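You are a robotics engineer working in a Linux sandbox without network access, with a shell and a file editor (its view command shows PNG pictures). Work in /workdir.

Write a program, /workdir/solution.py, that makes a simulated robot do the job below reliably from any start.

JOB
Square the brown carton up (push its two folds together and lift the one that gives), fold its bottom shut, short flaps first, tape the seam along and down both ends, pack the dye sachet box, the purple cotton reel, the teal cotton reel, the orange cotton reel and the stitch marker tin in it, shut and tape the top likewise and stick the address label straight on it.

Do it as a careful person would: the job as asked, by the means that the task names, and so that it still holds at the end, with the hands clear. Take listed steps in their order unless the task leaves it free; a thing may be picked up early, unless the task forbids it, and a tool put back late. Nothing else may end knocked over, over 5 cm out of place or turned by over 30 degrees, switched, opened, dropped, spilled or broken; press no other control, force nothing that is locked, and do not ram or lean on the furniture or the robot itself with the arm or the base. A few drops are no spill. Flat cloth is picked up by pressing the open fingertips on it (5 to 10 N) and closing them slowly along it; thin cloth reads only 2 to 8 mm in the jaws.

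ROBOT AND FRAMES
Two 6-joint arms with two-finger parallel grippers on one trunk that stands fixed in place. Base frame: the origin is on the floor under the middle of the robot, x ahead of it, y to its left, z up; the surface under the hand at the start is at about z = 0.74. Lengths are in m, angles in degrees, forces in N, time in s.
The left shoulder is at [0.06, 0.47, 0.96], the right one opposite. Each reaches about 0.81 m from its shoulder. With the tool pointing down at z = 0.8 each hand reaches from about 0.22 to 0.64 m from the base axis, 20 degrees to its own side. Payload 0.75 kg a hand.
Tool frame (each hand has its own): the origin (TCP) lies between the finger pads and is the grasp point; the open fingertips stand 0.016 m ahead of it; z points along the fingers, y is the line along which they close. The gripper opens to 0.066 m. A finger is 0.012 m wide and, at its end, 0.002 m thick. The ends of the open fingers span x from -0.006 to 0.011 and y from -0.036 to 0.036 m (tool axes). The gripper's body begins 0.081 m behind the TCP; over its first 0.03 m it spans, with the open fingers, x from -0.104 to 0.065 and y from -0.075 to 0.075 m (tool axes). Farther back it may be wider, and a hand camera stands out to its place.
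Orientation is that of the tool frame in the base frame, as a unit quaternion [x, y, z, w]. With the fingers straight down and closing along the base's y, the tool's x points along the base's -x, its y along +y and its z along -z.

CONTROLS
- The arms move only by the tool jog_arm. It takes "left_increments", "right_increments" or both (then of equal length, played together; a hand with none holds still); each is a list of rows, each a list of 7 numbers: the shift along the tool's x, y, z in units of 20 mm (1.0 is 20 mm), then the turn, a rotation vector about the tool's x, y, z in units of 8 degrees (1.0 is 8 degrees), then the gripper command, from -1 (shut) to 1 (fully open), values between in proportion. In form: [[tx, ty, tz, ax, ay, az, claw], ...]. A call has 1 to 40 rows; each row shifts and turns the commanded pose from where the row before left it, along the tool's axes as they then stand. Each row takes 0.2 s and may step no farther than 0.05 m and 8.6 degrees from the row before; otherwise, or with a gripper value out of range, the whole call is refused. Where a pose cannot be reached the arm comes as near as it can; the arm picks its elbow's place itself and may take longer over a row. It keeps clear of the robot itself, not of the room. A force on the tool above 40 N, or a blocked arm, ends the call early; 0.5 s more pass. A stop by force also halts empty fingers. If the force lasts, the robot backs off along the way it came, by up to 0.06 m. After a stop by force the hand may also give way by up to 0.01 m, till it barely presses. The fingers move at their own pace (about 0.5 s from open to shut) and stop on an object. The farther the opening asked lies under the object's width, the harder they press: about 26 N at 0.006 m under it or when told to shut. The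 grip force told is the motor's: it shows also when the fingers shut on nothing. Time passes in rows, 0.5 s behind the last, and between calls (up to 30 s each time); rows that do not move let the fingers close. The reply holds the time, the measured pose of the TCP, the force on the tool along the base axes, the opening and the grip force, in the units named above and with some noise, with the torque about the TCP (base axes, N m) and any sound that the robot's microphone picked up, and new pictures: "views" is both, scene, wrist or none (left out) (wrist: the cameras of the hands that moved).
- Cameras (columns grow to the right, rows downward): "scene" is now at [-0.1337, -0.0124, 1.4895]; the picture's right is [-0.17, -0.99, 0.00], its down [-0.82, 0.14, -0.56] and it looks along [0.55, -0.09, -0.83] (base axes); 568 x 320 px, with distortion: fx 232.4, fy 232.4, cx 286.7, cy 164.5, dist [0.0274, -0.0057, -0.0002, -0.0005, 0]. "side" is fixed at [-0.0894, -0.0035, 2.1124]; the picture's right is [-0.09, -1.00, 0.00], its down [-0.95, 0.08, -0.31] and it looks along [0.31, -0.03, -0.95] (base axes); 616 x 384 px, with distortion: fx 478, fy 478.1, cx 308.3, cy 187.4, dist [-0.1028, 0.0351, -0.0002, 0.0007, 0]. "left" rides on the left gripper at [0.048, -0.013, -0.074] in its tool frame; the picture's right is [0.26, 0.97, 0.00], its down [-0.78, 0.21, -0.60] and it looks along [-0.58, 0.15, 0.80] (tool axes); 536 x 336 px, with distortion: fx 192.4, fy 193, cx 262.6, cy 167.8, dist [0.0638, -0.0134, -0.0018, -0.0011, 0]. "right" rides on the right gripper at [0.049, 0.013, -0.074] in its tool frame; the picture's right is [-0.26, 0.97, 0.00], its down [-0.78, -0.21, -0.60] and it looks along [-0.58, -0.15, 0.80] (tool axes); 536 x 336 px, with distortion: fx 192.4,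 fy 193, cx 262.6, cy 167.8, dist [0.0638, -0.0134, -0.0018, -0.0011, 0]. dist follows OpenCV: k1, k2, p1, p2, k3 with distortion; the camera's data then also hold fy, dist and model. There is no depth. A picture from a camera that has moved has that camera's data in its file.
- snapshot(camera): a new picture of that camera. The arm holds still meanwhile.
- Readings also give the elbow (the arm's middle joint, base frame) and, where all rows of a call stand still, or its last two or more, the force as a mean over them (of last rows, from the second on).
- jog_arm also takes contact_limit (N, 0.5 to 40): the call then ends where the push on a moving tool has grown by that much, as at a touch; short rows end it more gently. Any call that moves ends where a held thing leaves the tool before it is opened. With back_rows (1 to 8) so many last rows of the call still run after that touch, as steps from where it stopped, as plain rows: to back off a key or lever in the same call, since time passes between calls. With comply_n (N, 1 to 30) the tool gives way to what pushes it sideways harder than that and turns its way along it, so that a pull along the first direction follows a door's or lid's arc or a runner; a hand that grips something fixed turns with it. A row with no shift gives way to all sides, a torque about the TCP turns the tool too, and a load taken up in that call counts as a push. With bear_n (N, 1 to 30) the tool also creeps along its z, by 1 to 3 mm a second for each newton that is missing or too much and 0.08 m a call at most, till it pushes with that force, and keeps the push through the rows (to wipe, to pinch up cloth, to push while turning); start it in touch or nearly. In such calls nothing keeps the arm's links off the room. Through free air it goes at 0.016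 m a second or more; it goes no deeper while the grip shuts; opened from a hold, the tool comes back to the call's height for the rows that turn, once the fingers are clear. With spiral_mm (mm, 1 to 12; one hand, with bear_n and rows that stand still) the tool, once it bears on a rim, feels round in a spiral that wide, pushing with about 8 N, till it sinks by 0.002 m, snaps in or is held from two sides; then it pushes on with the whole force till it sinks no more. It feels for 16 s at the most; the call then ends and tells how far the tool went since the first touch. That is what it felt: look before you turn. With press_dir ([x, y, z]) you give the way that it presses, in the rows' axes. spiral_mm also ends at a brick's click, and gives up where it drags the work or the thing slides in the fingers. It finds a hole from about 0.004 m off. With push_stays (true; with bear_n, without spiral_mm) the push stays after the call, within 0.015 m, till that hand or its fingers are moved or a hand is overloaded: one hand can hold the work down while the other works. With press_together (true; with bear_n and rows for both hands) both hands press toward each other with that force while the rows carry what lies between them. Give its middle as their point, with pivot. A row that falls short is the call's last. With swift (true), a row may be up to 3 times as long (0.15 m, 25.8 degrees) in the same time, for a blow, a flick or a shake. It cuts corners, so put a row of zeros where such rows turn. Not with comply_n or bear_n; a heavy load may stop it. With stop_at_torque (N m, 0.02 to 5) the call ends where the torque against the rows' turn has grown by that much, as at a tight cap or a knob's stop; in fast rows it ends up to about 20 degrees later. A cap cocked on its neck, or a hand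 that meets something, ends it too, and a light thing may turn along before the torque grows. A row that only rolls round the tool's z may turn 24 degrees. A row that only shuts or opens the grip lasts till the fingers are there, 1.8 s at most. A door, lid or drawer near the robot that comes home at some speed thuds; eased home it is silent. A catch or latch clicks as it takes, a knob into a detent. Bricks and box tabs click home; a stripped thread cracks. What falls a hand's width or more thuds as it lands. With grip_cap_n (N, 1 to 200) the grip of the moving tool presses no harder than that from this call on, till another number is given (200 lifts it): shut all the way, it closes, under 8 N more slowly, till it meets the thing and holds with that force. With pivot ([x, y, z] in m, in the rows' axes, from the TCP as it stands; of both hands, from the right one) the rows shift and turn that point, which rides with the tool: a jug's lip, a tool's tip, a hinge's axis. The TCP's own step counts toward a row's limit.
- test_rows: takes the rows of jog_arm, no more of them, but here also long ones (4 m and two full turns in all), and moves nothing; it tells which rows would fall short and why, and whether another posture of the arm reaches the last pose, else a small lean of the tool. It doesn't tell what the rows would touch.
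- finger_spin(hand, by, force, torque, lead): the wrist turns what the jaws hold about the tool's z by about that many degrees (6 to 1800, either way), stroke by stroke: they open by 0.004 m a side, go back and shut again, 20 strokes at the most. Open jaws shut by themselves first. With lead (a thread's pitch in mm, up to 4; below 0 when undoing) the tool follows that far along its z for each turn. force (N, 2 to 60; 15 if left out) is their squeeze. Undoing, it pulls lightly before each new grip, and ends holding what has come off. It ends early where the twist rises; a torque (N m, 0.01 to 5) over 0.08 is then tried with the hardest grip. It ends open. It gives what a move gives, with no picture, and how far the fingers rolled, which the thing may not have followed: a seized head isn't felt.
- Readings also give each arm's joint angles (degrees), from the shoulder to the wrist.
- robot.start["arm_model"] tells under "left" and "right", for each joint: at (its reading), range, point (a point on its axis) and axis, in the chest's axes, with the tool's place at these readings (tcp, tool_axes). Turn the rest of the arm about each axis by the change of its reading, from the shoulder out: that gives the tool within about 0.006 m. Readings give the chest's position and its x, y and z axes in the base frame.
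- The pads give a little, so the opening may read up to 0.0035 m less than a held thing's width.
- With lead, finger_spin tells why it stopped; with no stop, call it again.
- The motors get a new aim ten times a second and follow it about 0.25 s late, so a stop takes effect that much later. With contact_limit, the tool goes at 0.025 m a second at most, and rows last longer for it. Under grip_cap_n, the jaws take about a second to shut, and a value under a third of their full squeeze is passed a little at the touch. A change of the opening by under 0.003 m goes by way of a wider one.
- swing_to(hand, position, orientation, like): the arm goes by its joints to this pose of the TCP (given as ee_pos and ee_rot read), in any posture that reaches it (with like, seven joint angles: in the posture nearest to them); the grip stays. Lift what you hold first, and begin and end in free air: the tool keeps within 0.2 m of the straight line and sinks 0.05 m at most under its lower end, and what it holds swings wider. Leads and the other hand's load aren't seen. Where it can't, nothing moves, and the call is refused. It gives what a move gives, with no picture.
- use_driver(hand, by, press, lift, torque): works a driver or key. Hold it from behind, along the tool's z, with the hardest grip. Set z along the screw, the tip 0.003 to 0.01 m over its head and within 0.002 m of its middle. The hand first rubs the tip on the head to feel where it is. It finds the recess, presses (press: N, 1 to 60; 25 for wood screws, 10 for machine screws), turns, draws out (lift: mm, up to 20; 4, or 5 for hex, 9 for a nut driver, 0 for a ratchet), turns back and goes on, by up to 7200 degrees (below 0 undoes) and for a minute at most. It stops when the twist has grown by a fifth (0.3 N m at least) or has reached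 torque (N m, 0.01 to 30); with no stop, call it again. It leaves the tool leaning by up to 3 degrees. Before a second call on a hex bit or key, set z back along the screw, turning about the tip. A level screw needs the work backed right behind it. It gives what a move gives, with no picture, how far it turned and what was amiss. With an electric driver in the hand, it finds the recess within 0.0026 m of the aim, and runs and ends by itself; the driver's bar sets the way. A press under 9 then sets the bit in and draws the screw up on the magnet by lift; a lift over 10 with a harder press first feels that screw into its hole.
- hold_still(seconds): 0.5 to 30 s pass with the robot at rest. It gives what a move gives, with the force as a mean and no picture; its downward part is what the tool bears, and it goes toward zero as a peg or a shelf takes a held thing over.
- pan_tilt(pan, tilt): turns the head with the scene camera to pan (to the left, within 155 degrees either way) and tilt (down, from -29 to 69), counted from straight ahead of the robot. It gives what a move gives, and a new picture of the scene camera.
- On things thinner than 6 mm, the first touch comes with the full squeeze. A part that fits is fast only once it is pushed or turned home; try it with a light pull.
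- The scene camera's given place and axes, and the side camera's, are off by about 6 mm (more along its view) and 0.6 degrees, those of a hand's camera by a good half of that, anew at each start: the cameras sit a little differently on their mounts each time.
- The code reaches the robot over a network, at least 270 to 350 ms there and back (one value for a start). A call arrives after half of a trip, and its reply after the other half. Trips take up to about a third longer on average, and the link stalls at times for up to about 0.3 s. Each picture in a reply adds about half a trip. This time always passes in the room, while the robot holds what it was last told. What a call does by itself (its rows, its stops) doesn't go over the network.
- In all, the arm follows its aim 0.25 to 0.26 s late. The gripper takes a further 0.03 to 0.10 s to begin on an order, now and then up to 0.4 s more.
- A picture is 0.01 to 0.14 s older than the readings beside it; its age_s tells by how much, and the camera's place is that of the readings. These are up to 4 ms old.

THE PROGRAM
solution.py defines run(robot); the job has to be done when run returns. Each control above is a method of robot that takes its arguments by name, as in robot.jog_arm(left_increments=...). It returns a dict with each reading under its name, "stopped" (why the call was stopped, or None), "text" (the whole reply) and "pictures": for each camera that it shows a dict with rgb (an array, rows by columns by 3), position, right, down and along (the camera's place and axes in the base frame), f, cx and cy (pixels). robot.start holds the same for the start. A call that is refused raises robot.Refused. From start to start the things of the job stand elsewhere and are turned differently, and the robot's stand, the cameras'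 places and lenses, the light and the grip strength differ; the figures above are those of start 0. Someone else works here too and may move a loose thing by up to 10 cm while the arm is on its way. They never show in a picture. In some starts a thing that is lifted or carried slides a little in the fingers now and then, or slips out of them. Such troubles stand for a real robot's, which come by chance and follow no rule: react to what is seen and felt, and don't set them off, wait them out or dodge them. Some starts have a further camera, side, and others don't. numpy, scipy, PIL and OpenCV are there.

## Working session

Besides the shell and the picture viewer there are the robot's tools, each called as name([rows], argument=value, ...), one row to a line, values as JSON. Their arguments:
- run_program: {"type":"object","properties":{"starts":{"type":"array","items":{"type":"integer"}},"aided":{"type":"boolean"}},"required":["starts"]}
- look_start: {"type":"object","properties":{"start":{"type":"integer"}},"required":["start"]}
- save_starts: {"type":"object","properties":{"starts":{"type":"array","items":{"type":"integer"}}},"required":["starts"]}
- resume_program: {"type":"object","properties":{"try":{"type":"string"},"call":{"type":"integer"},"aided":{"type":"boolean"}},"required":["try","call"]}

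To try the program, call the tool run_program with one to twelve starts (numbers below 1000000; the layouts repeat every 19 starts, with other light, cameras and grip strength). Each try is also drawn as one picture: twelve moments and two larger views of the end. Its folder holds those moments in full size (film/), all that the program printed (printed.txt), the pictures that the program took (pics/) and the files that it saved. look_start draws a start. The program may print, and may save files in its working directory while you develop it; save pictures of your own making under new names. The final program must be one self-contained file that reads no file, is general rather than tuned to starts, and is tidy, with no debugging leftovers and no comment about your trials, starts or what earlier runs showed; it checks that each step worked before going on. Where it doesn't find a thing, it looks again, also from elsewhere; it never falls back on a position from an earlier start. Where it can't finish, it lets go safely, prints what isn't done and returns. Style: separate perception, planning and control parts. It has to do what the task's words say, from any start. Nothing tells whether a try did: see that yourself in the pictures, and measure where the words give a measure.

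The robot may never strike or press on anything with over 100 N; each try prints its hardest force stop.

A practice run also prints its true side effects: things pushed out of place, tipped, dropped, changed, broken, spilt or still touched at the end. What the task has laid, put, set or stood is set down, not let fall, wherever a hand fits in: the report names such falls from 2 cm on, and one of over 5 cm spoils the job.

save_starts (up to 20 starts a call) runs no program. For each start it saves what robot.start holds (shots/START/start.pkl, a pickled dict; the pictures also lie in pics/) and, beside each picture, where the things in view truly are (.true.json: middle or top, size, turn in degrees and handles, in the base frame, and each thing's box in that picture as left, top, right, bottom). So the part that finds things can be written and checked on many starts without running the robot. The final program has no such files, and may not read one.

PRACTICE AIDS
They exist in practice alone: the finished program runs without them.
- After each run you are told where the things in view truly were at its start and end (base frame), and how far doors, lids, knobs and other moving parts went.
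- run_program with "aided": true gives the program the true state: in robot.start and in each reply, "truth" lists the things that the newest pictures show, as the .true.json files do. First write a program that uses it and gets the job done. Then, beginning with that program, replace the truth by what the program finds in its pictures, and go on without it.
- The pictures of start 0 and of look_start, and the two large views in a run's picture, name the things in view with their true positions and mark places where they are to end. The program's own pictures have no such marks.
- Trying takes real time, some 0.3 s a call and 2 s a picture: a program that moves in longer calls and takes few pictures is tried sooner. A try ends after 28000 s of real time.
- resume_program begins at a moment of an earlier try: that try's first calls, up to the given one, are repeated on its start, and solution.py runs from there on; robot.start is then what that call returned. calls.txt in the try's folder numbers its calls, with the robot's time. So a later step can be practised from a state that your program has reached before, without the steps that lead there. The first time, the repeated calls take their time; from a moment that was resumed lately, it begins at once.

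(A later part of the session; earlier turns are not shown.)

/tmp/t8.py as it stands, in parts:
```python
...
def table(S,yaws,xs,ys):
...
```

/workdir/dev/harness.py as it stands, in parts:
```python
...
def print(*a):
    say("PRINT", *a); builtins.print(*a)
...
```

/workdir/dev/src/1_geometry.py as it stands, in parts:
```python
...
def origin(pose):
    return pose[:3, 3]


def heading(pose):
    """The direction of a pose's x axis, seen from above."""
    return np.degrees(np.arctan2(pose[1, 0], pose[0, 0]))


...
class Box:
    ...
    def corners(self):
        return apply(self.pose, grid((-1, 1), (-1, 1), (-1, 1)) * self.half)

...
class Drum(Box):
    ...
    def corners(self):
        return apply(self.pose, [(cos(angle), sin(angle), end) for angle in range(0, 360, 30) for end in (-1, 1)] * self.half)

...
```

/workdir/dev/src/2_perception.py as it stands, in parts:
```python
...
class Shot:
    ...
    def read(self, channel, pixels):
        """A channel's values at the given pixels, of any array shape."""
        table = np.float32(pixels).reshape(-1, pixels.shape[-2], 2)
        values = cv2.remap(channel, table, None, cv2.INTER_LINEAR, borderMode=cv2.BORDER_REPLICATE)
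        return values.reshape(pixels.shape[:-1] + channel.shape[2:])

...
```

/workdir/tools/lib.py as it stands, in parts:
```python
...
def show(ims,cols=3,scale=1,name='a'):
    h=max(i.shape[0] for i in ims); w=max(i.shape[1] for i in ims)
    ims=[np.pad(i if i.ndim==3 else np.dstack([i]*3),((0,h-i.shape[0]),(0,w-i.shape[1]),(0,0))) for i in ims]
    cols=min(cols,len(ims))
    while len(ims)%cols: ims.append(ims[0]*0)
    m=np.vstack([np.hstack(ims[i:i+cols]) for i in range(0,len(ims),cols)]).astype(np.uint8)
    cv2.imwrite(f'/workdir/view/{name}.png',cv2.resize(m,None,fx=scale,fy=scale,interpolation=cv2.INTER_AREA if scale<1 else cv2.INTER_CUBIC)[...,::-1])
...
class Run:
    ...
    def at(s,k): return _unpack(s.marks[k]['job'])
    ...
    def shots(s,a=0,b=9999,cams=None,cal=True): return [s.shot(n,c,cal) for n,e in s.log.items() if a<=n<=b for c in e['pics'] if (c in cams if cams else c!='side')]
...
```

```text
truly, at the start (base frame, m): brown carton middle [0.342, -0.045, 0.742], turned -90.0 degrees; dye sachet box middle [0.258, 0.37, 0.755], turned -95.0 degrees; brown carton inside top [0.297, -0.045, 0.818], turned -90.0 degrees; purple cotton reel middle [0.348, 0.229, 0.761], turned -4.0 degrees; teal cotton reel middle [0.403, 0.117, 0.761], turned 169.0 degrees; orange cotton reel middle [0.293, 0.116, 0.761], turned 87.0 degrees; stitch marker tin middle [0.363, 0.39, 0.753], turned 113.0 degrees; address label middle [0.462, 0.23, 0.815], turned -90.0 degrees; brown carton left bottom flap middle [0.257, -0.01, 0.748], turned to 0.0 degrees (shut 90.0, open 0.0); brown carton left wall middle [0.342, -0.01, 0.748], turned to 2.0 degrees (shut 90.0, open 0.0); brown carton front bottom flap middle [0.253, -0.045, 0.742], turned to 0.0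 degrees (shut 90.0, open 0.0); brown carton left top flap middle [0.427, -0.01, 0.748], turned to 0.0 degrees (shut 90.0, open 0.0); brown carton front top flap middle [0.431, -0.045, 0.742], turned to 0.0 degrees (shut 90.0, open 0.0); label feeder middle [0.488, 0.23, 0.777], turned -90.0 degrees; brown carton back bottom flap middle [0.253, -0.195, 0.751], turned to 0.0 degrees (shut 90.0, open 0.0); brown carton back wall middle [0.342, -0.195, 0.751], turned to 178.0 degrees (shut 90.0, open 0.0)
truly, at the end (base frame, m): brown carton middle [0.377, -0.006, 0.792], turned -90.0 degrees; dye sachet box middle [0.218, 0.309, 0.755], turned -96.0 degrees; brown carton inside top [0.3, -0.006, 0.748], turned -90.0 degrees; purple cotton reel middle [0.348, 0.229, 0.761], turned -4.0 degrees; teal cotton reel middle [0.445, 0.356, 0.761], turned -161.0 degrees; orange cotton reel middle [0.534, 0.353, 0.761], turned 57.0 degrees; stitch marker tin middle [0.363, 0.39, 0.753], turned 113.0 degrees; address label middle [0.462, 0.23, 0.815], turned -90.0 degrees; brown carton left top flap middle [0.3, 0.102, 0.877], turned to -0.0 degrees (shut 90.0, open 0.0); brown carton back top flap middle [0.2, -0.013, 0.873], turned to -37.7 degrees (shut 90.0, open 0.0); brown carton left wall middle [0.3, 0.102, 0.792], turned to 87.4 degrees (shut 90.0, open 0.0); brown carton front top flap middle [0.4, -0.006, 0.873], turned to -37.4 degrees (shut 90.0, open 0.0); brown carton back wall middle [0.224, -0.013, 0.792], turned to 92.6 degrees (shut 90.0, open 0.0); brown carton left bottom flap middle [0.301, 0.065, 0.753], turned to 100.4 degrees (shut 90.0, open 0.0); brown carton right top flap middle [0.301, -0.121, 0.877], turned to 0.0 degrees (shut 90.0, open 0.0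); brown carton back bottom flap middle [0.262, -0.013, 0.742], turned to 90.4 degrees (shut 90.0, open 0.0)
truly, parts that move: brown carton left bottom flap turns from 90 (shut) to 0 (open) degrees: 0 at the start, 0 to 172 on the way, 100.4 at the end; brown carton left wall turns from 90 (shut) to 0 (open) degrees: 2 at the start, 2 to 135 on the way, 87.4 at the end; brown carton front bottom flap turns from 90 (shut) to 0 (open) degrees: 0 at the start, 0 to 90.7 on the way, 90.5 at the end; brown carton left top flap turns from 90 (shut) to 0 (open) degrees: 0 at the start, 0 to 0 on the way, -0 at the end; brown carton front top flap turns from 90 (shut) to 0 (open) degrees: 0 at the start, -76.2 to 1.2 on the way, -37.4 at the end; brown carton back bottom flap turns from 90 (shut) to 0 (open) degrees: 0 at the start, 0 to 90.7 on the way, 90.4 at the end; brown carton back wall turns from 90 (shut) to 0 (open) degrees: 178 at the start, 45 to 178 on the way, 92.6 at the end; brown carton back top flap turns from 90 (shut) to 0 (open) degrees: 0 at the start, -76.7 to 1.2 on the way, -37.7 at the end
Trying again: the dye sachet box is not where it was.
Trying again: the left hand cannot get at the dye sachet box.
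Trying again: the left hand cannot get at the dye sachet box.
Trying again: the left hand cannot get at the dye sachet box.
Trying again: the left hand cannot get at the dye sachet box.

start 258: the program ran to its end; ended at 1261 s after 536 calls; force stops 0; side effects: none; picture: runs/115_start258/film.png
truly, at the start (base frame, m): brown carton middle [0.362, -0.177, 0.742], turned -84.0 degrees; dye sachet box middle [0.53, 0.242, 0.755], turned -79.0 degrees; brown carton inside top [0.318, -0.182, 0.818], turned -84.0 degrees; purple cotton reel middle [0.271, 0.013, 0.761], turned 67.0 degrees; teal cotton reel middle [0.408, 0.294, 0.761], turned -114.0 degrees; orange cotton reel middle [0.369, 0.082, 0.761], turned -10.0 degrees; stitch marker tin middle [0.37, 0.161, 0.753], turned -8.0 degrees; address label middle [0.484, 0.098, 0.815], turned -108.0 degrees; brown carton left wall middle [0.358, -0.142, 0.748], turned to 2.0 degrees (shut 90.0, open 0.0); brown carton left bottom flap middle [0.274, -0.152, 0.748], turned to 0.0 degrees (shut 90.0, open 0.0); label feeder middle [0.509, 0.09, 0.777], turned -108.0 degrees; brown carton front bottom flap middle [0.274, -0.187, 0.742], turned to 0.0 degrees (shut 90.0, open 0.0); brown carton left top flap middle [0.442, -0.133, 0.748], turned to 0.0 degrees (shut 90.0, open 0.0); brown carton front top flap middle [0.45, -0.167, 0.742], turned to 0.0 degrees (shut 90.0, open 0.0); brown carton back wall middle [0.379, -0.326, 0.751], turned to 178.0 degrees (shut 90.0, open 0.0); brown carton back bottom flap middle [0.291, -0.336, 0.751], turned to 0.0 degrees (shut 90.0, open 0.0)
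truly, at the end (base frame, m): brown carton middle [0.389, -0.019, 0.792], turned -42.0 degrees; dye sachet box middle [0.296, -0.085, 0.761], turned -133.0 degrees; brown carton inside top [0.337, -0.076, 0.748], turned -42.0 degrees; purple cotton reel middle [0.324, -0.129, 0.767], turned 9.0 degrees; teal cotton reel middle [0.365, -0.081, 0.767], turned -64.0 degrees; orange cotton reel middle [0.357, -0.026, 0.767], turned 54.0 degrees; stitch marker tin middle [0.361, -0.058, 0.801], turned 126.0 degrees; address label middle [0.36, -0.054, 0.845], turned -132.0 degrees; red tape gun middle [0.436, -0.577, 0.769], turned 16.0 degrees; leaflet middle [0.607, -0.228, 0.873], turned -84.0 degrees
truly, parts that move: brown carton left wall turns from 90 (shut) to 0 (open) degrees: 2 at the start, 2 to 135 on the way, 87.5 at the end; brown carton left bottom flap turns from 90 (shut) to 0 (open) degrees: 0 at the start, 0 to 172 on the way, 89.8 at the end; brown carton front bottom flap turns from 90 (shut) to 0 (open) degrees: 0 at the start, -0.2 to 90.7 on the way, 90.1 at the end; brown carton left top flap turns from 90 (shut) to 0 (open) degrees: 0 at the start, 0 to 172 on the way, 104.9 at the end; brown carton front top flap turns from 90 (shut) to 0 (open) degrees: 0 at the start, -76.1 to 90.7 on the way, 90.7 at the end; brown carton back wall turns from 90 (shut) to 0 (open) degrees: 178 at the start, 45 to 178 on the way, 92.5 at the end; brown carton back bottom flap turns from 90 (shut) to 0 (open) degrees: 0 at the start, 0 to 90.7 on the way, 90.1 at the end; brown carton back top flap turns from 90 (shut) to 0 (open) degrees: 0 at the start, -78.4 to 90.7 on the way, 90.7 at the end
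Trying again: the stitch marker tin is not where it was.

start 259: the program ran to its end; ended at 782 s after 355 calls; force stops 0; side effects: none; picture: runs/115_start259/film.png
truly, at the start (base frame, m): brown carton middle [0.35, -0.147, 0.742], turned -78.0 degrees; dye sachet box middle [0.258, 0.274, 0.755], turned 161.0 degrees; brown carton inside top [0.306, -0.156, 0.818], turned -78.0 degrees; purple cotton reel middle [0.383, 0.226, 0.761], turned -56.0 degrees; teal cotton reel middle [0.248, 0.042, 0.761], turned -80.0 degrees; orange cotton reel middle [0.39, 0.015, 0.761], turned 96.0 degrees; stitch marker tin middle [0.363, 0.102, 0.753], turned -30.0 degrees; address label middle [0.484, 0.084, 0.815], turned -96.0 degrees; label feeder middle [0.51, 0.081, 0.777], turned -96.0 degrees; brown carton left wall middle [0.343, -0.113, 0.748], turned to 2.0 degrees (shut 90.0, open 0.0); brown carton left bottom flap middle [0.26, -0.13, 0.748], turned to 0.0 degrees (shut 90.0, open 0.0); brown carton left top flap middle [0.426, -0.096, 0.748], turned to 0.0 degrees (shut 90.0, open 0.0); brown carton front bottom flap middle [0.263, -0.165, 0.742], turned to 0.0 degrees (shut 90.0, open 0.0); brown carton front top flap middle [0.437, -0.129, 0.742], turned to 0.0 degrees (shut 90.0, open 0.0); brown carton back wall middle [0.38, -0.294, 0.751], turned to 178.0 degrees (shut 90.0, open 0.0); brown carton back bottom flap middle [0.293, -0.312, 0.751], turned to 0.0 degrees (shut 90.0, open 0.0)
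truly, at the end (base frame, m): brown carton middle [0.29, -0.08, 0.866], turned -26.0 degrees; dye sachet box middle [0.258, 0.274, 0.755], turned 161.0 degrees; brown carton inside top [0.324, -0.011, 0.911], turned -26.0 degrees; purple cotton reel middle [0.383, 0.226, 0.761], turned -56.0 degrees; teal cotton reel middle [0.387, 0.307, 0.761], turned 39.0 degrees; orange cotton reel middle [0.46, 0.202, 0.761], turned 51.0 degrees; stitch marker tin middle [0.476, 0.291, 0.753], turned -60.0 degrees; address label middle [0.484, 0.084, 0.815], turned -96.0 degrees; brown carton front bottom flap middle [0.279, -0.102, 0.946], turned to -41.5 degrees (shut 90.0, open 0.0); brown carton back bottom flap middle [0.35, 0.028, 0.94], turned to 53.3 degrees (shut 90.0, open 0.0); brown carton left bottom flap middle [0.259, 0.019, 0.905], turned to 103.0 degrees (shut 90.0, open 0.0); brown carton back wall middle [0.363, 0.055, 0.866], turned to 92.6 degrees (shut 90.0, open 0.0); brown carton right bottom flap middle [0.395, -0.043, 0.905], turned to 102.8 degrees (shut 90.0, open 0.0); brown carton left wall middle [0.226, 0.037, 0.866], turned to 87.4 degrees (shut 90.0, open 0.0); brown carton right wall middle [0.427, -0.061, 0.866], turned to 87.4 degrees (shut 90.0, open 0.0); brown carton front top flap middle [0.29, -0.08, 0.778], turned to 0.1 degrees (shut 90.0, open 0.0)
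truly, parts that move: brown carton left wall turns from 90 (shut) to 0 (open) degrees: 2 at the start, 2 to 135 on the way, 87.4 at the end; brown carton left bottom flap turns from 90 (shut) to 0 (open) degrees: 0 at the start, 0 to 172 on the way, 103 at the end; brown carton left top flap turns from 90 (shut) to 0 (open) degrees: 0 at the start, 0 to 1.3 on the way, 1.2 at the end; brown carton front bottom flap turns from 90 (shut) to 0 (open) degrees: 0 at the start, -41.5 to 1.5 on the way, -41.5 at the end; brown carton front top flap turns from 90 (shut) to 0 (open) degrees: 0 at the start, -1.2 to 0.1 on the way, 0.1 at the end; brown carton back wall turns from 90 (shut) to 0 (open) degrees: 178 at the start, 45 to 178 on the way, 92.6 at the end; brown carton back bottom flap turns from 90 (shut) to 0 (open) degrees: 0 at the start, 0 to 91 on the way, 53.3 at the end; brown carton back top flap turns from 90 (shut) to 0 (open) degrees: 0 at the start, -4 to 1.6 on the way, 0.3 at the end
Trying again: stopped in row 7 (right hand): the arm was blocked.
Trying again: the carton is not to be seen as it should be.
Trying again: the carton is not to be seen as it should be.
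Trying again: the carton is not to be seen as it should be.
Trying again: the carton is not to be seen as it should be.

start 260: the program ran to its end; ended at 1875 s after 800 calls; force stops 0; side effects: none; picture: runs/115_start260/film.png
truly, at the start (base frame, m): brown carton middle [0.336, -0.261, 0.742], turned -90.0 degrees; dye sachet box middle [0.304, 0.121, 0.755], turned 20.0 degrees; brown carton inside top [0.291, -0.261, 0.818], turned -90.0 degrees; purple cotton reel middle [0.333, -0.08, 0.761], turned 81.0 degrees; teal cotton reel middle [0.295, 0.229, 0.761], turned -146.0 degrees; orange cotton reel middle [0.408, 0.098, 0.761], turned 88.0 degrees; stitch marker tin middle [0.255, -0.018, 0.753], turned -139.0 degrees; address label middle [0.476, -0.028, 0.815], turned -83.0 degrees; leaflet middle [0.629, -0.369, 0.873], turned -91.0 degrees; brown carton back top flap middle [0.424, -0.411, 0.751], turned to 0.0 degrees (shut 90.0, open 0.0); brown carton front top flap middle [0.425, -0.261, 0.742], turned to 0.0 degrees (shut 90.0, open 0.0); brown carton left top flap middle [0.421, -0.226, 0.748], turned to 0.0 degrees (shut 90.0, open 0.0); brown carton back wall middle [0.335, -0.411, 0.751], turned to 178.0 degrees (shut 90.0, open 0.0); label feeder middle [0.502, -0.025, 0.777], turned -83.0 degrees; brown carton left wall middle [0.336, -0.226, 0.748], turned to 2.0 degrees (shut 90.0, open 0.0); brown carton back bottom flap middle [0.246, -0.41, 0.751], turned to 0.0 degrees (shut 90.0, open 0.0)
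truly, at the end (base frame, m): brown carton middle [0.391, -0.058, 0.792], turned -43.0 degrees; dye sachet box middle [0.295, -0.124, 0.761], turned -132.0 degrees; brown carton inside top [0.338, -0.114, 0.748], turned -43.0 degrees; purple cotton reel middle [0.321, -0.166, 0.766], turned 9.0 degrees; teal cotton reel middle [0.364, -0.118, 0.766], turned -107.0 degrees; orange cotton reel middle [0.357, -0.063, 0.767], turned -89.0 degrees; stitch marker tin middle [0.356, -0.09, 0.801], turned 44.0 degrees; address label middle [0.476, -0.028, 0.815], turned -83.0 degrees; brown carton left wall middle [0.258, -0.04, 0.792], turned to 87.7 degrees (shut 90.0, open 0.0); brown carton left top flap middle [0.287, -0.064, 0.83], turned to 103.7 degrees (shut 90.0, open 0.0); brown carton right top flap middle [0.394, -0.168, 0.83], turned to 103.4 degrees (shut 90.0, open 0.0); brown carton right wall middle [0.422, -0.193, 0.792], turned to 87.7 degrees (shut 90.0, open 0.0); brown carton back top flap middle [0.316, -0.147, 0.843], turned to 90.3 degrees (shut 90.0, open 0.0); brown carton left bottom flap middle [0.287, -0.065, 0.745], turned to 89.7 degrees (shut 90.0, open 0.0); brown carton front top flap middle [0.365, -0.086, 0.843], turned to 90.7 degrees (shut 90.0, open 0.0); brown carton back wall middle [0.29, -0.175, 0.792], turned to 92.3 degrees (shut 90.0, open 0.0)
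truly, parts that move: brown carton back top flap turns from 90 (shut) to 0 (open) degrees: 0 at the start, -76 to 90.7 on the way, 90.3 at the end; brown carton front top flap turns from 90 (shut) to 0 (open) degrees: 0 at the start, -72.8 to 90.7 on the way, 90.7 at the end; brown carton left top flap turns from 90 (shut) to 0 (open) degrees: 0 at the start, 0 to 172 on the way, 103.7 at the end; brown carton back wall turns from 90 (shut) to 0 (open) degrees: 178 at the start, 45 to 178 on the way, 92.3 at the end; brown carton left wall turns from 90 (shut) to 0 (open) degrees: 2 at the start, 2 to 135 on the way, 87.7 at the end; brown carton back bottom flap turns from 90 (shut) to 0 (open) degrees: 0 at the start, 0 to 90.7 on the way, 90 at the end; brown carton front bottom flap turns from 90 (shut) to 0 (open) degrees: 0 at the start, 0 to 90.7 on the way, 90 at the end; brown carton left bottom flap turns from 90 (shut) to 0 (open) degrees: 0 at the start, 0 to 172 on the way, 89.7 at the end
Trying again: the dye sachet box is not where it was.
Trying again: the tape does not run along the seam and down both ends.
Trying again: the tape does not run along the seam and down both ends.
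Trying again: the tape does not run along the seam and down both ends.
Trying again: the tape does not run along the seam and down both ends.
Trying again: the tape does not run along the seam and down both ends.

start 261: the program ran to its end; ended at 1334 s after 568 calls; force stops 0; side effects: none; picture: runs/115_start261/film.png
truly, at the start (base frame, m): brown carton middle [0.345, -0.122, 0.742], turned -87.0 degrees; dye sachet box middle [0.406, 0.216, 0.755], turned 13.0 degrees; brown carton inside top [0.3, -0.124, 0.818], turned -87.0 degrees; purple cotton reel middle [0.274, 0.055, 0.761], turned -64.0 degrees; teal cotton reel middle [0.297, 0.171, 0.761], turned 1.0 degrees; orange cotton reel middle [0.378, 0.115, 0.761], turned -141.0 degrees; stitch marker tin middle [0.439, 0.308, 0.753], turned 134.0 degrees; address label middle [0.525, 0.182, 0.815], turned -105.0 degrees; brown carton left bottom flap middle [0.258, -0.091, 0.748], turned to 0.0 degrees (shut 90.0, open 0.0); brown carton left wall middle [0.343, -0.087, 0.748], turned to 2.0 degrees (shut 90.0, open 0.0); brown carton front bottom flap middle [0.256, -0.127, 0.742], turned to 0.0 degrees (shut 90.0, open 0.0); brown carton left top flap middle [0.428, -0.083, 0.748], turned to 0.0 degrees (shut 90.0, open 0.0); brown carton front top flap middle [0.433, -0.118, 0.742], turned to 0.0 degrees (shut 90.0, open 0.0); brown carton back bottom flap middle [0.263, -0.276, 0.751], turned to 0.0 degrees (shut 90.0, open 0.0); brown carton back wall middle [0.352, -0.272, 0.751], turned to 178.0 degrees (shut 90.0, open 0.0); label feeder middle [0.55, 0.175, 0.777], turned -105.0 degrees
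truly, at the end (base frame, m): brown carton middle [0.394, -0.043, 0.792], turned -34.0 degrees; dye sachet box middle [0.312, -0.116, 0.762], turned -122.0 degrees; brown carton inside top [0.352, -0.106, 0.748], turned -34.0 degrees; purple cotton reel middle [0.349, -0.156, 0.767], turned -173.0 degrees; teal cotton reel middle [0.378, -0.107, 0.767], turned 67.0 degrees; stitch marker tin middle [0.371, -0.082, 0.801], turned -140.0 degrees; address label middle [0.369, -0.082, 0.845], turned -123.0 degrees; red tape gun middle [0.413, -0.514, 0.769], turned -3.0 degrees; brown carton right wall middle [0.447, -0.17, 0.792], turned to 87.5 degrees (shut 90.0, open 0.0); brown carton back wall middle [0.314, -0.174, 0.792], turned to 92.5 degrees (shut 90.0, open 0.0); brown carton back top flap middle [0.335, -0.142, 0.843], turned to 90.4 degrees (shut 90.0, open 0.0); brown carton back bottom flap middle [0.335, -0.142, 0.742], turned to 90.1 degrees (shut 90.0, open 0.0)
truly, parts that move: brown carton left bottom flap turns from 90 (shut) to 0 (open) degrees: 0 at the start, 0 to 172 on the way, 89.8 at the end; brown carton left wall turns from 90 (shut) to 0 (open) degrees: 2 at the start, 2 to 135 on the way, 87.5 at the end; brown carton front bottom flap turns from 90 (shut) to 0 (open) degrees: 0 at the start, -0.4 to 90.7 on the way, 90.1 at the end; brown carton left top flap turns from 90 (shut) to 0 (open) degrees: 0 at the start, 0 to 172 on the way, 103.5 at the end; brown carton front top flap turns from 90 (shut) to 0 (open) degrees: 0 at the start, -81.1 to 90.7 on the way, 90.7 at the end; brown carton back bottom flap turns from 90 (shut) to 0 (open) degrees: 0 at the start, 0 to 90.6 on the way, 90.1 at the end; brown carton back wall turns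 from 90 (shut) to 0 (open) degrees: 178 at the start, 45 to 178 on the way, 92.5 at the end; brown carton back top flap turns from 90 (shut) to 0 (open) degrees: 0 at the start, -79.6 to 90.7 on the way, 90.4 at the end
Trying again: the teal cotton reel is not where it was.
Trying again: stopped in row 5 (left hand): the held thing left the tool.

start 263: the program ran to its end; ended at 1251 s after 538 calls; force stops 0; side effects: none; picture: runs/115_start263/film.png
truly, at the start (base frame, m): brown carton middle [0.343, -0.254, 0.742], turned -86.0 degrees; dye sachet box middle [0.274, 0.121, 0.755], turned -52.0 degrees; brown carton inside top [0.299, -0.257, 0.818], turned -86.0 degrees; purple cotton reel middle [0.356, -0.051, 0.761], turned 141.0 degrees; teal cotton reel middle [0.42, 0.211, 0.761], turned 5.0 degrees; orange cotton reel middle [0.364, 0.099, 0.761], turned 16.0 degrees; stitch marker tin middle [0.263, -0.082, 0.753], turned 171.0 degrees; address label middle [0.525, -0.014, 0.815], turned -74.0 degrees; leaflet middle [0.61, -0.329, 0.873], turned -86.0 degrees; brown carton front top flap middle [0.432, -0.248, 0.742], turned to 0.0 degrees (shut 90.0, open 0.0); brown carton left top flap middle [0.426, -0.214, 0.748], turned to 0.0 degrees (shut 90.0, open 0.0); label feeder middle [0.55, -0.007, 0.777], turned -74.0 degrees; brown carton back top flap middle [0.442, -0.398, 0.751], turned to 0.0 degrees (shut 90.0, open 0.0); brown carton left wall middle [0.341, -0.219, 0.748], turned to 2.0 degrees (shut 90.0, open 0.0); brown carton back wall middle [0.353, -0.404, 0.751], turned to 178.0 degrees (shut 90.0, open 0.0); brown carton left bottom flap middle [0.256, -0.225, 0.748], turned to 0.0 degrees (shut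 90.0, open 0.0)
truly, at the end (base frame, m): brown carton middle [0.406, -0.16, 0.792], turned -44.0 degrees; dye sachet box middle [0.314, -0.221, 0.761], turned -133.0 degrees; brown carton inside top [0.352, -0.215, 0.748], turned -44.0 degrees; purple cotton reel middle [0.336, -0.267, 0.766], turned 67.0 degrees; teal cotton reel middle [0.383, -0.217, 0.767], turned 59.0 degrees; orange cotton reel middle [0.371, -0.164, 0.767], turned 139.0 degrees; stitch marker tin middle [0.374, -0.189, 0.801], turned -37.0 degrees; address label middle [0.381, -0.198, 0.845], turned -132.0 degrees; red tape gun middle [0.385, -0.702, 0.769], turned 20.0 degrees
truly, parts that move: brown carton front top flap turns from 90 (shut) to 0 (open) degrees: 0 at the start, -77.8 to 90.7 on the way, 90.7 at the end; brown carton left top flap turns from 90 (shut) to 0 (open) degrees: 0 at the start, 0 to 172 on the way, 104.1 at the end; brown carton back top flap turns from 90 (shut) to 0 (open) degrees: 0 at the start, -78.2 to 90.7 on the way, 90.5 at the end; brown carton left wall turns from 90 (shut) to 0 (open) degrees: 2 at the start, 2 to 135 on the way, 87.5 at the end; brown carton back wall turns from 90 (shut) to 0 (open) degrees: 178 at the start, 45 to 178 on the way, 92.5 at the end; brown carton left bottom flap turns from 90 (shut) to 0 (open) degrees: 0 at the start, 0 to 172 on the way, 89.7 at the end; brown carton front bottom flap turns from 90 (shut) to 0 (open) degrees: 0 at the start, -0.5 to 90.7 on the way, 90.1 at the end; brown carton back bottom flap turns from 90 (shut) to 0 (open) degrees: 0 at the start, -0.8 to 90.7 on the way, 90.1 at the end
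```

```bash
cd /workdir; F='lane\|confirm in\|TEXT heard\|before \|None 0\|snap'; echo 252; grep -v "$F" runs/115_start252/log.txt | grep -n "" | sed -n '/square:/,$p' | cut -c1-210 | grep -v "approach\|look_at" | head -48
```

```text
252
86:139 t300 square:2456 jog_ | l [ 0.328 -0.081  0.758] e[ 0 -2  1] r0.7 | r [ 0.318 -0.495  0.757] e[ 0 -2  0] r0.4
87:140 t301 square:2456 jog_ | l [ 0.328 -0.081  0.758] e[ 0 -3  1] r0.5 | r [ 0.318 -0.494  0.756] e[ 0 -1 -1] r0.3
88:141 t302 square:2456 jog_ | l [ 0.328 -0.082  0.76 ] e[ 0 -3  3] r0.6 | r [ 0.318 -0.495  0.757] e[ 0 -1  0] r0.2
89:142 t303 square:2456 jog_ | l [ 0.329 -0.083  0.762] e[ 1 -4  5] r0.7 | r [ 0.318 -0.495  0.76 ] e[ 0 -2  3] r0.4
90:      touch l 1.7 r -1.0
91:143 t306 square:2457 jog_ | l [ 0.333 -0.08   0.757] e[ 4 -1  0] r0.4 F[-7 29  7] T0.34 | r [ 0.322 -0.466  0.76 ] e[ 3 -3  1] r1.2 F[  5 -15  -6] T0.16
92:144 t315 square:2458 jog_ | l [ 0.33  -0.093  0.821] e[  3  50 -82] r24.8 F[  7  -9 -10] T0.31 | r [ 0.323 -0.366  0.894] e[  1 -50  -5] r5.6 F[ 1 -2  0] T0.17
93:145 t320 square:2458 jog_ | l [ 0.341 -0.139  0.906] e[14  4  3] r1.4 F[-3 18 -1] T0.62 | r [ 0.326 -0.327  0.897] e[  3 -12  -3] r1.5 F[ -7 -16   3] T0.38
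94:146 t326 square:2459 jog_ | l [ 0.33  -0.054  0.82 ] e[ 1 -6  5] r1.1 | r [ 0.321 -0.368  0.961] e[0 0 0] r0.2
96:   carton [ 0.3261 -0.2165  0.8174] -91.6 82.5 [0. 0. 0. 0.]
99:156 t347 turn_over:2468 jog_ | l [ 0.333 -0.086  0.84 ] e[ 3  1 -2] r0.7 F[ 7 -1 -9] T0.20 o0.0362 | r [ 0.325 -0.348  0.846] e[ 3 -2 -1] r0.6 F[ 5 -8 -7] T0.27 o0.0360
100:157 t356 turn_over:2473 jog_ | l [0.339 0.12  0.976] e[ 1  1 -4] r49.7 F[-2  8  2] T0.07 o0.0365 | r [ 0.348 -0.143  0.978] e[ 6 -4 -2] r49.9 F[ 2 -6  3] T0.36 o0.0362
101:158 t359 turn_over:2473 jog_ | l [0.339 0.12  0.975] e[ 1  1 -5] r0.7 F[-1  9  1] T0.25 o0.0362 | r [ 0.347 -0.142  0.976] e[ 5 -3 -4] r1.1 F[ 0 -8  1] T0.31 o0.0360
102:      slack 0 -2.3
103:159 t362 turn_over:2477 jog_ | l [0.299 0.121 0.884] e[1 2 2] r0.6 F[-5 12 10] T0.34 o0.0355 | r [ 0.303 -0.142  0.88 ] e[ 1 -3 -1] r0.6 F[ -6 -11   7] T0.16 o0.0362
104:160 t367 turn_over:2478 jog_ | l [0.296 0.163 0.924] e[-1 -1 -2] r0.3 o0.0362 | r [ 0.305 -0.182  0.927] e[3 2 1] r0.6 o0.0360
107:PRINT Trying again: the carton is not to be seen as it should be.
108:   @ erect:2485 turn_over:2479 observe_carton:2292
109:171 t380 let_go:2169 jog_ | l [0.311 0.13  1.022] e[1 1 0] r0.5
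110:172 t381 let_go:2169 jog_ | r [ 0.312 -0.148  1.022] e[ 1  0 -1] r0.4
111:173 t383 let_go:2173 jog_ | l [0.318 0.141 1.105] e[-1  1 -3] r0.4
112:174 t385 let_go:2173 jog_ | r [ 0.319 -0.16   1.107] e[1 1 0] r0.4
115:PRINT Trying again: the carton is not to be seen as it should be.
116:   @ take_stock:2222 observe_carton:2292
117:187 t407 let_go:2169 jog_ | l [0.311 0.132 1.017] e[ 0  0 -1] r0.5
118:188 t409 let_go:2169 jog_ | r [ 0.311 -0.152  1.018] e[ 1 -1 -2] r0.5
119:189 t411 let_go:2173 jog_ | l [0.317 0.135 1.11 ] e[-2 -1 -2] r0.1
120:190 t413 let_go:2173 jog_ | r [ 0.32  -0.157  1.109] e[ 1  1 -1] r0.3
122:   carton [ 0.3057 -0.0116  0.8665] -93.2 93.3 [ 0. -2. -4.  2.]
123:== 2 fold the bottom's short flaps (call 197)
127:203 t447 fold_short_flaps:2503 jog_ | l [0.335 0.094 0.93 ] e[16 -1 23] r3.7 o0.0573 | r [ 0.314 -0.11   0.935] e[ 7  9 28] r3.9 o0.0597
128:    TEXT stopped in row 17 (right hand): the force on the tool passed its limit at 40 N (the readings are from after the stop); the commanded pose is now the measured one
129:204 t448 fold_short_flaps:2503 swin | l [0.335 0.095 0.931] e[0 0 1] r0.2 o0.0580
130:205 t449 fold_short_flaps:2503 swin | r [ 0.314 -0.111  0.936] e[0 0 1] r0.0 o0.0597
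131:PRINT Trying again: stopped in row 17 (right hand): the force on the tool passed its limit at 40 N (the readings are from after the stop).
132:   @ <lambda>:2118 fold_short_flaps:2503 move:1984
133:206 t451 let_go:2169 jog_ | l [0.336 0.095 0.931] e[1 1 2] r0.1 o0.0580
134:207 t453 let_go:2169 jog_ | r [ 0.315 -0.111  0.937] e[1 0 2] r0.0 o0.0580
135:208 t455 let_go:2173 jog_ | l [0.331 0.094 1.026] e[ 0 -1  1] r0.5 o0.0580
136:209 t457 let_go:2173 jog_ | r [ 0.311 -0.111  1.032] e[0 0 2] r0.6 o0.0575
138:   carton [ 0.3267 -0.0371  0.8665] -89.6 90.4 [-4. -2. -4.  2.]
141:PRINT Trying again: the carton is not where it was.
142:   @ <lambda>:2118 fold_short_flaps:2502 expect:2275
143:221 t484 let_go:2169 jog_ | l [0.333 0.149 0.974] e[0 1 0] r0.1 o0.0580
144:222 t486 let_go:2169 jog_ | r [ 0.334 -0.221  0.974] e[-1  1 -1] r0.4 o0.0575
145:223 t488 let_go:2173 jog_ | l [0.331 0.146 1.068] e[ 1 -2 -1] r0.5 o0.0580
146:224 t490 let_go:2173 jog_ | r [ 0.332 -0.222  1.068] e[-1  0 -1] r0.4 o0.0575
148:   carton [ 0.3263 -0.0374  0.8665] -90.8 91.2 [-3. -1. -4.  3.]
```

```bash
cd /workdir && F='lane\|TEXT heard\|before \|None 0\|snap'; echo 259; grep -v "$F" runs/115_start259/log.txt | sed -n '/== 3/,$p' | cut -c1-210 | grep -v "look_at" | head -40;  echo 256; grep -v "$F" runs/115_start256/log.txt | sed -n '/== 7/,$p' | cut -c1-210 | grep -v "look_at\|confirm\|TRUE" | head -22
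```

```text
259
== 3 fold the bottom's long flaps (call 181)
183 t390 approach:2156 jog_ | l [0.402 0.021 1.035] e[ 2 -2  3] r0.2 | r [ 0.263 -0.213  1.039] e[0 2 2] r0.2
184 t392 approach:2157 jog_ | l [ 0.404 -0.013  0.984] e[-1 -2  2] r0.4 | r [ 0.255 -0.18   0.99 ] e[1 0 2] r0.3
185 t393 approach:2158 jog_ | l [ 0.405 -0.011  0.985] e[ 0 -1  3] r0.7
186 t395 approach:2158 jog_ | l [ 0.405 -0.01   0.976] e[ 0  1 -6] r0.5
187 t396 approach:2158 jog_ | l [ 0.405 -0.01   0.991] e[0 0 9] r1.0
189 t403 bend_long_flaps:2518 jog_ | l [ 0.348 -0.078  0.929] e[-4 -4 -2] r0.6 F[ 2 -5  7] T0.39 | r [ 0.31  -0.121  0.929] e[-1 -2 -7] r1.0 F[1 1 4] T0.29
190 t406 bend_long_flaps:2519 jog_ | l [ 0.386 -0.002  1.041] e[1 0 5] r0.9 | r [ 0.278 -0.19   1.04 ] e[ 1  1 -1] r0.3
      confirm in 0.981 around 0.21 269 0.93
   carton [ 0.3748 -0.0573  0.8665] -42.0 86.3 [43. 98. 40. 98.]
== 4 tape the bottom (call 195)
    tape gun ([0.356, -0.556], 0) 0.39
198 t428 take_gun:2543 jog_ | r [ 0.301 -0.574  0.813] e[ 0 -1  2] r0.4
    tape gun ([0.355, -0.555], 0) 0.39
200 t431 take_gun:2547 jog_ | r [ 0.302 -0.574  0.777] e[ 1 -1  1] r0.2
201 t432 take_gun:2549 jog_ | r [ 0.3   -0.573  0.758] e[-1 -1  2] r0.5
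202 t434 take_gun:2549 jog_ | r [ 0.3   -0.573  0.757] e[-1  0  1] r0.5
203 t434 take_gun:2549 jog_ | r [ 0.3   -0.573  0.757] e[-1  0  1] r0.4
204 t436 take_gun:2549 jog_ | r [ 0.3   -0.573  0.759] e[-1  0  3] r0.2
      touch r -0.6
205 t436 take_gun:2550 jog_ | r [ 0.301 -0.574  0.761] e[ 0 -1  0] r0.6
206 t439 take:2310 jog_ | r [ 0.302 -0.573  0.762] e[1 0 1] r0.3 o0.0216
207 t443 take:2316 jog_ | r [ 0.302 -0.572  0.933] e[1 1 2] r0.3 o0.0216
211 t455 lay_tape:2627 jog_ | l [ 0.309 -0.004  0.995] e[-2 -4  0] r0.2
212 t458 lay_tape:2628 jog_ | l [ 0.308 -0.001  0.932] e[-2 -1 -2] r2.1 F[-3  3 21] T0.80
213 t462 roll:2610 jog_ | r [ 0.516 -0.172  1.077] e[0 1 0] r0.2 o0.0216
   >> roller [139  -1 -47] believed [144   0 -35] lean -1 []
      gun fit [-0.0072 -0.0002 -0.0014  0.0323  1.4543  0.0707] [44, 37] 0.7160493827160493
217 t466 roll:2610 jog_ | r [ 0.499 -0.151  1.118] e[-10  15   1] r2.0 F[  0  -5 -10] T1.06 o0.0232
   >> roller [122   3  -9] believed [105   3   2] lean 2 []
219 t476 roll:2610 jog_ | r [ 0.396 -0.057  1.125] e[ 31 -22 -10] r5.0 F[  3 -15  -7] T1.18 o0.0232
   >> roller [74 -6  5] believed [53 -4  7] lean 27 []
221 t478 lay_tape:2635 jog_ | l [0.296 0.011 0.997] e[ 0 -3  3] r0.4
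223 t489 lay_tape:2637 jog_ | l [0.415 0.007 0.902] e[ -1   4 -32] r3.7 F[ 2 -1  3] T0.13
224 t496 roll:2610 jog_ | r [0.303 0.056 1.14 ] e[ 71 -27  15] r7.8 F[ 10 -21  -5] T2.19 o0.0276
   >> roller [-15  28  46] believed [-46  21  36] lean 44 []
226 t503 roll:2610 jog_ | r [0.239 0.106 1.036] e[ 80 -19  25] r14.9 F[ 8  0 10] T2.24 o0.0288
   >> roller [-8 29 70] believed [-29  25  25] lean 84 []
228 t507 roll:2610 jog_ | r [0.292 0.069 1.069] e[ 82 -29  21] r13.4 F[ 9 13  3] T1.74 o0.0268
   >> roller [23 31 23] believed [-9 25  0] lean 62 []
256
== 7 pack the dye sachet box (call 222)
   pick dye sachet box -16 1.4 left
225 t544 pick:2345 jog_ | l [0.261 0.406 0.873] e[-1 -1  0] r0.6
    dye sachet box ([0.259, 0.369], 85) 0.71
227 t546 pick:2353 jog_ | l [0.259 0.384 0.81 ] e[-2 -1  0] r0.3
    dye sachet box ([0.22, 0.308], 82) 0.66
PRINT Trying again: the dye sachet box is not where it was.
   @ pack:2414 pick:2355 sight:2269
229 t548 let_go:2169 jog_ | l [0.258 0.384 0.81 ] e[-2 -1 -1] r0.3
230 t551 let_go:2173 jog_ | l [0.26  0.388 0.904] e[-1 -1 -1] r0.4
   carton [ 0.3011 -0.007   0.792 ] -90.2 92.8 [-35.   1. -36.   1.]
   pick dye sachet box -16 -2.2 left
PRINT Trying again: the left hand cannot get at the dye sachet box.
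   @ pack:2414 pick:2343
239 t570 let_go:2169 jog_ | l [0.256 0.131 0.944] e[ 0 -4 -1] r0.5
240 t572 let_go:2173 jog_ | l [0.26  0.139 1.038] e[ 0 -1 -1] r0.3
   carton [ 0.3011 -0.0071  0.792 ] -90.2 93.0 [-35.   1. -36.   1.]
    dye sachet box ([0.217, 0.287], -90) 0.49
   pick dye sachet box -16 -3.5 left
PRINT Trying again: the left hand cannot get at the dye sachet box.
   @ pack:2414 pick:2343
   carton [ 0.3011 -0.0071  0.792 ] -90.1 92.8 [-35.   1. -36.   1.]
```

```bash
cd /workdir && grep -n "stations" runs/115_start252/log.txt; sed -n '/^147 /,/^171 /p' runs/115_start252/log.txt | grep "TRUE\|confirm" | cut -c1-200; python3 - <<'E'
exec(open('tools/lib.py').read())
R=Run('115_start252'); last=None
for n,e in R.log.items():
    if 146<=n<=172:
        for t in e['r'].get('truth',[]):
            if t['name'] in('brown carton','brown carton inside'): print(n,t['name'],t.get('centre',t.get('top')),t['yaw'],t.get('tilt'))
S=R.shots(160,170); print([(s.n,s.name) for s in S]); show([s.rgb for s in S[:6]],3,0.9)
E
```

```text
11:   stations (array([ 0.2773, -0.263 ]), -82) (array([ 0.325, -0.21 ]), -90) (array([ 0.3 , -0.01]), -90) (array([ 0.33 , -0.095]), -42) (array([ 0.345, -0.065]), -42)
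      confirm in 0.998 around 0.09 188 0.94
      confirm in 0.980 around 0.18 158 0.74
      confirm in 0.737 around 0.59 73 0.91
      confirm in 0.977 around 0.12 151 0.71
      confirm in 0.908 around 0.50 94 0.76
      confirm in 0.976 around 0.10 150 0.74
      confirm in 0.706 around 0.57 31 0.89
      confirm in 0.978 around 0.13 148 0.72
      confirm in 0.918 around 0.54 70 0.82
146 brown carton [0.313, -0.204, 0.742] -92.0 0
146 brown carton inside [0.269, -0.203, 0.818] -92.0 None
147 brown carton [0.313, -0.204, 0.742] -92.0 0
147 brown carton inside [0.269, -0.203, 0.818] -92.0 None
148 brown carton [0.313, -0.204, 0.742] -92.0 0
148 brown carton inside [0.269, -0.203, 0.818] -92.0 None
149 brown carton [0.313, -0.204, 0.742] -92.0 0
149 brown carton inside [0.269, -0.203, 0.818] -92.0 None
150 brown carton [0.313, -0.204, 0.742] -92.0 0
150 brown carton inside [0.269, -0.203, 0.818] -92.0 None
151 brown carton [0.313, -0.204, 0.742] -92.0 0
151 brown carton inside [0.269, -0.203, 0.818] -92.0 None
152 brown carton [0.313, -0.204, 0.742] -92.0 0
152 brown carton inside [0.269, -0.203, 0.818] -92.0 None
153 brown carton [0.313, -0.204, 0.742] -92.0 0
153 brown carton inside [0.269, -0.203, 0.818] -92.0 None
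154 brown carton [0.313, -0.204, 0.742] -92.0 0
154 brown carton inside [0.269, -0.203, 0.818] -92.0 None
155 brown carton [0.313, -0.204, 0.742] -92.0 0
155 brown carton inside [0.269, -0.203, 0.818] -92.0 None
156 brown carton [0.316, -0.205, 0.761] -92.0 1
156 brown carton inside [0.271, -0.203, 0.838] -92.0 None
157 brown carton [0.28, -0.008, 0.922] -90.0 41
157 brown carton inside [0.297, -0.008, 1.009] -90.0 None
158 brown carton [0.256, -0.009, 0.981] -91.0 91
158 brown carton inside [0.333, -0.01, 1.024] -91.0 None
159 brown carton [0.213, -0.01, 0.886] -92.0 90
159 brown carton inside [0.29, -0.014, 0.931] -92.0 None
160 brown carton [0.228, -0.014, 0.877] -89.0 90
160 brown carton inside [0.304, -0.017, 0.921] -89.0 None
161 brown carton [0.228, -0.014, 0.877] -89.0 90
161 brown carton inside [0.304, -0.017, 0.921] -89.0 None
162 brown carton [0.228, -0.014, 0.877] -89.0 90
162 brown carton inside [0.304, -0.017, 0.921] -89.0 None
163 brown carton [0.228, -0.014, 0.877] -89.0 90
163 brown carton inside [0.304, -0.017, 0.921] -89.0 None
164 brown carton [0.228, -0.014, 0.877] -89.0 90
164 brown carton inside [0.304, -0.017, 0.921] -89.0 None
165 brown carton [0.228, -0.014, 0.877] -89.0 90
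165 brown carton inside [0.304, -0.017, 0.921] -89.0 None
166 brown carton [0.228, -0.014, 0.877] -89.0 90
166 brown carton inside [0.304, -0.017, 0.921] -89.0 None
167 brown carton [0.228, -0.014, 0.877] -89.0 90
167 brown carton inside [0.304, -0.017, 0.921] -89.0 None
168 brown carton [0.228, -0.014, 0.877] -89.0 90
168 brown carton inside [0.304, -0.017, 0.921] -89.0 None
169 brown carton [0.228, -0.014, 0.877] -89.0 90
169 brown carton inside [0.304, -0.017, 0.921] -89.0 None
170 brown carton [0.228, -0.014, 0.877] -89.0 90
170 brown carton inside [0.304, -0.017, 0.921] -89.0 None
171 brown carton [0.228, -0.014, 0.877] -89.0 90
171 brown carton inside [0.304, -0.017, 0.921] -89.0 None
172 brown carton [0.228, -0.014, 0.877] -89.0 90
172 brown carton inside [0.304, -0.017, 0.921] -89.0 None
[(163, 'left'), (164, 'right'), (165, 'scene'), (168, 'left'), (169, 'right'), (170, 'scene')]
```

View /workdir/view/a.png

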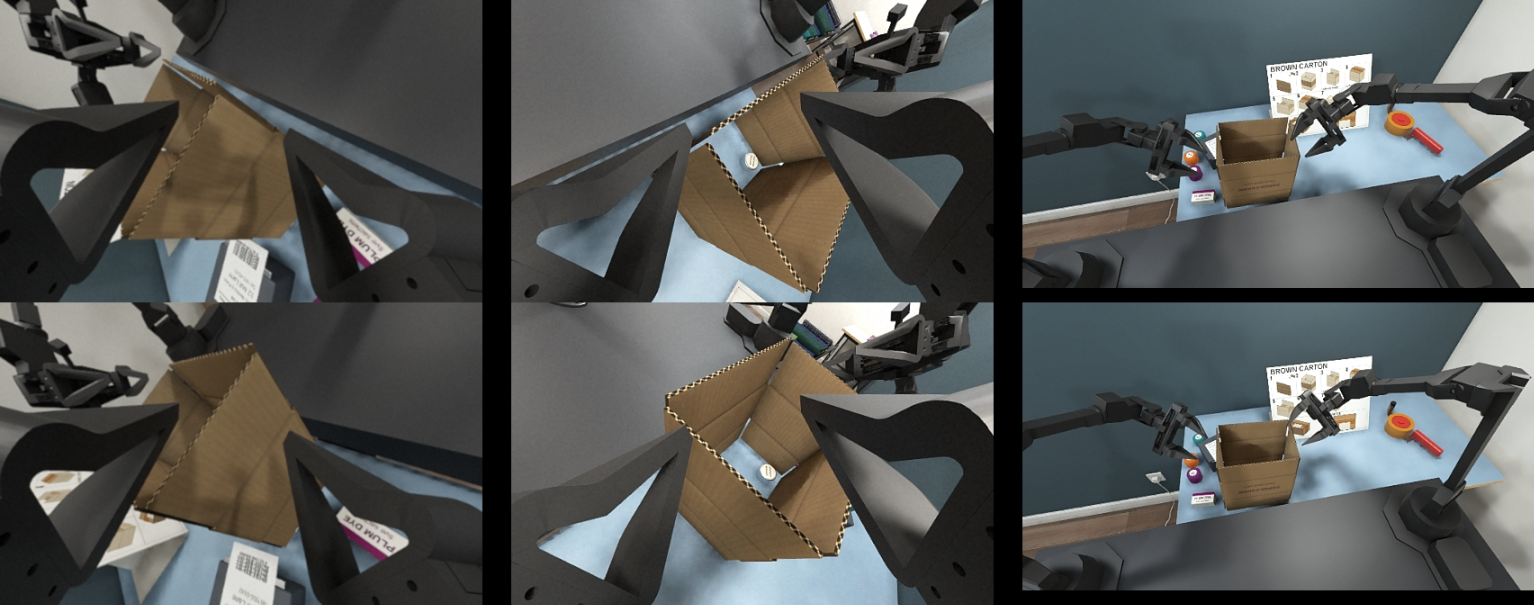

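```bash
cd /workdir && sed -n '1,/square:/p' runs/115_start252/log.txt | grep -v "approach\|look_at\|TRUE\|confirm\|drag:\|before\|set_down\|take:\|put_back\|pick:" | cut -c1-170; python3 - <<'E'
exec(open('tools/lib.py').read())
R=Run('115_start252'); J=R.at(2); print(J.table.corners()[[0,-1]])
L=pickle.load(open('dev/layouts.pkl','rb'))[5]; print(L['table'])
for k,p in J.places.items(): print(k,origin(p).round(3),round(heading(p)))
E
```

```text
== 0 look round (call 0)
    leaflet ([0.517, -0.32], 0) 0.84
    address label ([0.456, 0.109], 26) 0.8
    tape gun ([0.448, -0.669], 20) 0.85
    purple cotton reel ([0.225, -0.071], 0) 0.9
    teal cotton reel ([0.422, -0.073], 0) 0.77
    orange cotton reel ([0.327, -0.034], 0) 0.85
    dye sachet box ([0.29, 0.182], -92) 0.69
    stitch marker tin ([0.348, 0.084], 0) 0.87
   stations (array([ 0.2773, -0.263 ]), -82) (array([ 0.325, -0.21 ]), -90) (array([ 0.3 , -0.01]), -90) (array([ 0.33 , -0.095]), -42) (array([ 0.345, -0.065]), -42)
== 1 square the carton and stand it on its top (call 43)
   pick purple cotton reel 0 2.5 left
    purple cotton reel ([0.227, -0.07], 0) 0.9
    purple cotton reel ([0.228, -0.07], 0) 0.78
    purple cotton reel ([0.397, 0.217], 0) 0.98
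   pick teal cotton reel -24 2.1 left
    teal cotton reel ([0.424, -0.073], 0) 0.84
    teal cotton reel ([0.424, -0.073], 0) 0.8
    teal cotton reel ([0.574, 0.202], 0) 0.83
   pick orange cotton reel 0 2.2 left
    orange cotton reel ([0.328, -0.034], 0) 0.91
    orange cotton reel ([0.328, -0.033], 0) 0.87
    orange cotton reel ([0.472, 0.234], 0) 0.88
   carton [ 0.2871 -0.3372  0.7459] -82.7 2.2 [0. 0. 0. 0.]
    tape gun None 0.29
    teal cotton reel None 0.34
      touch r 0.9
   carton [ 0.3286 -0.285   0.7458] -85.0 2.1 [0. 0. 0. 0.]
    tape gun None 0.34
    teal cotton reel None 0.06
      touch r -2.4
   carton [ 0.3233 -0.2835  0.7458] -91.5 2.1 [0. 0. 0. 0.]
    tape gun None 0.27
    teal cotton reel None 0.06
139 t300 square:2456 jog_ | l [ 0.328 -0.081  0.758] e[ 0 -2  1] r0.7 | r [ 0.318 -0.495  0.757] e[ 0 -2  0] r0.4
[[ 0.23  -0.895  0.74 ]
 [ 0.8    0.265  0.74 ]]
(array([[ 1.    ,  0.    ,  0.    ,  0.5175],
       [ 0.    ,  1.    ,  0.    , -0.315 ],
       [ 0.    ,  0.    ,  1.    ,  0.74  ],
       [ 0.    ,  0.    ,  0.    ,  1.    ]]), array([0.2825, 0.58  , 0.    ]))
leaflet [ 0.517 -0.32   0.74 ] 0
address label [0.456 0.109 0.74 ] 26
tape gun [ 0.448 -0.669  0.74 ] 20
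dye sachet box [0.29  0.182 0.74 ] -92
stitch marker tin [0.348 0.084 0.74 ] 0
purple cotton reel [0.397 0.217 0.74 ] 0
teal cotton reel [0.574 0.202 0.74 ] 0
orange cotton reel [0.472 0.234 0.74 ] 0
```

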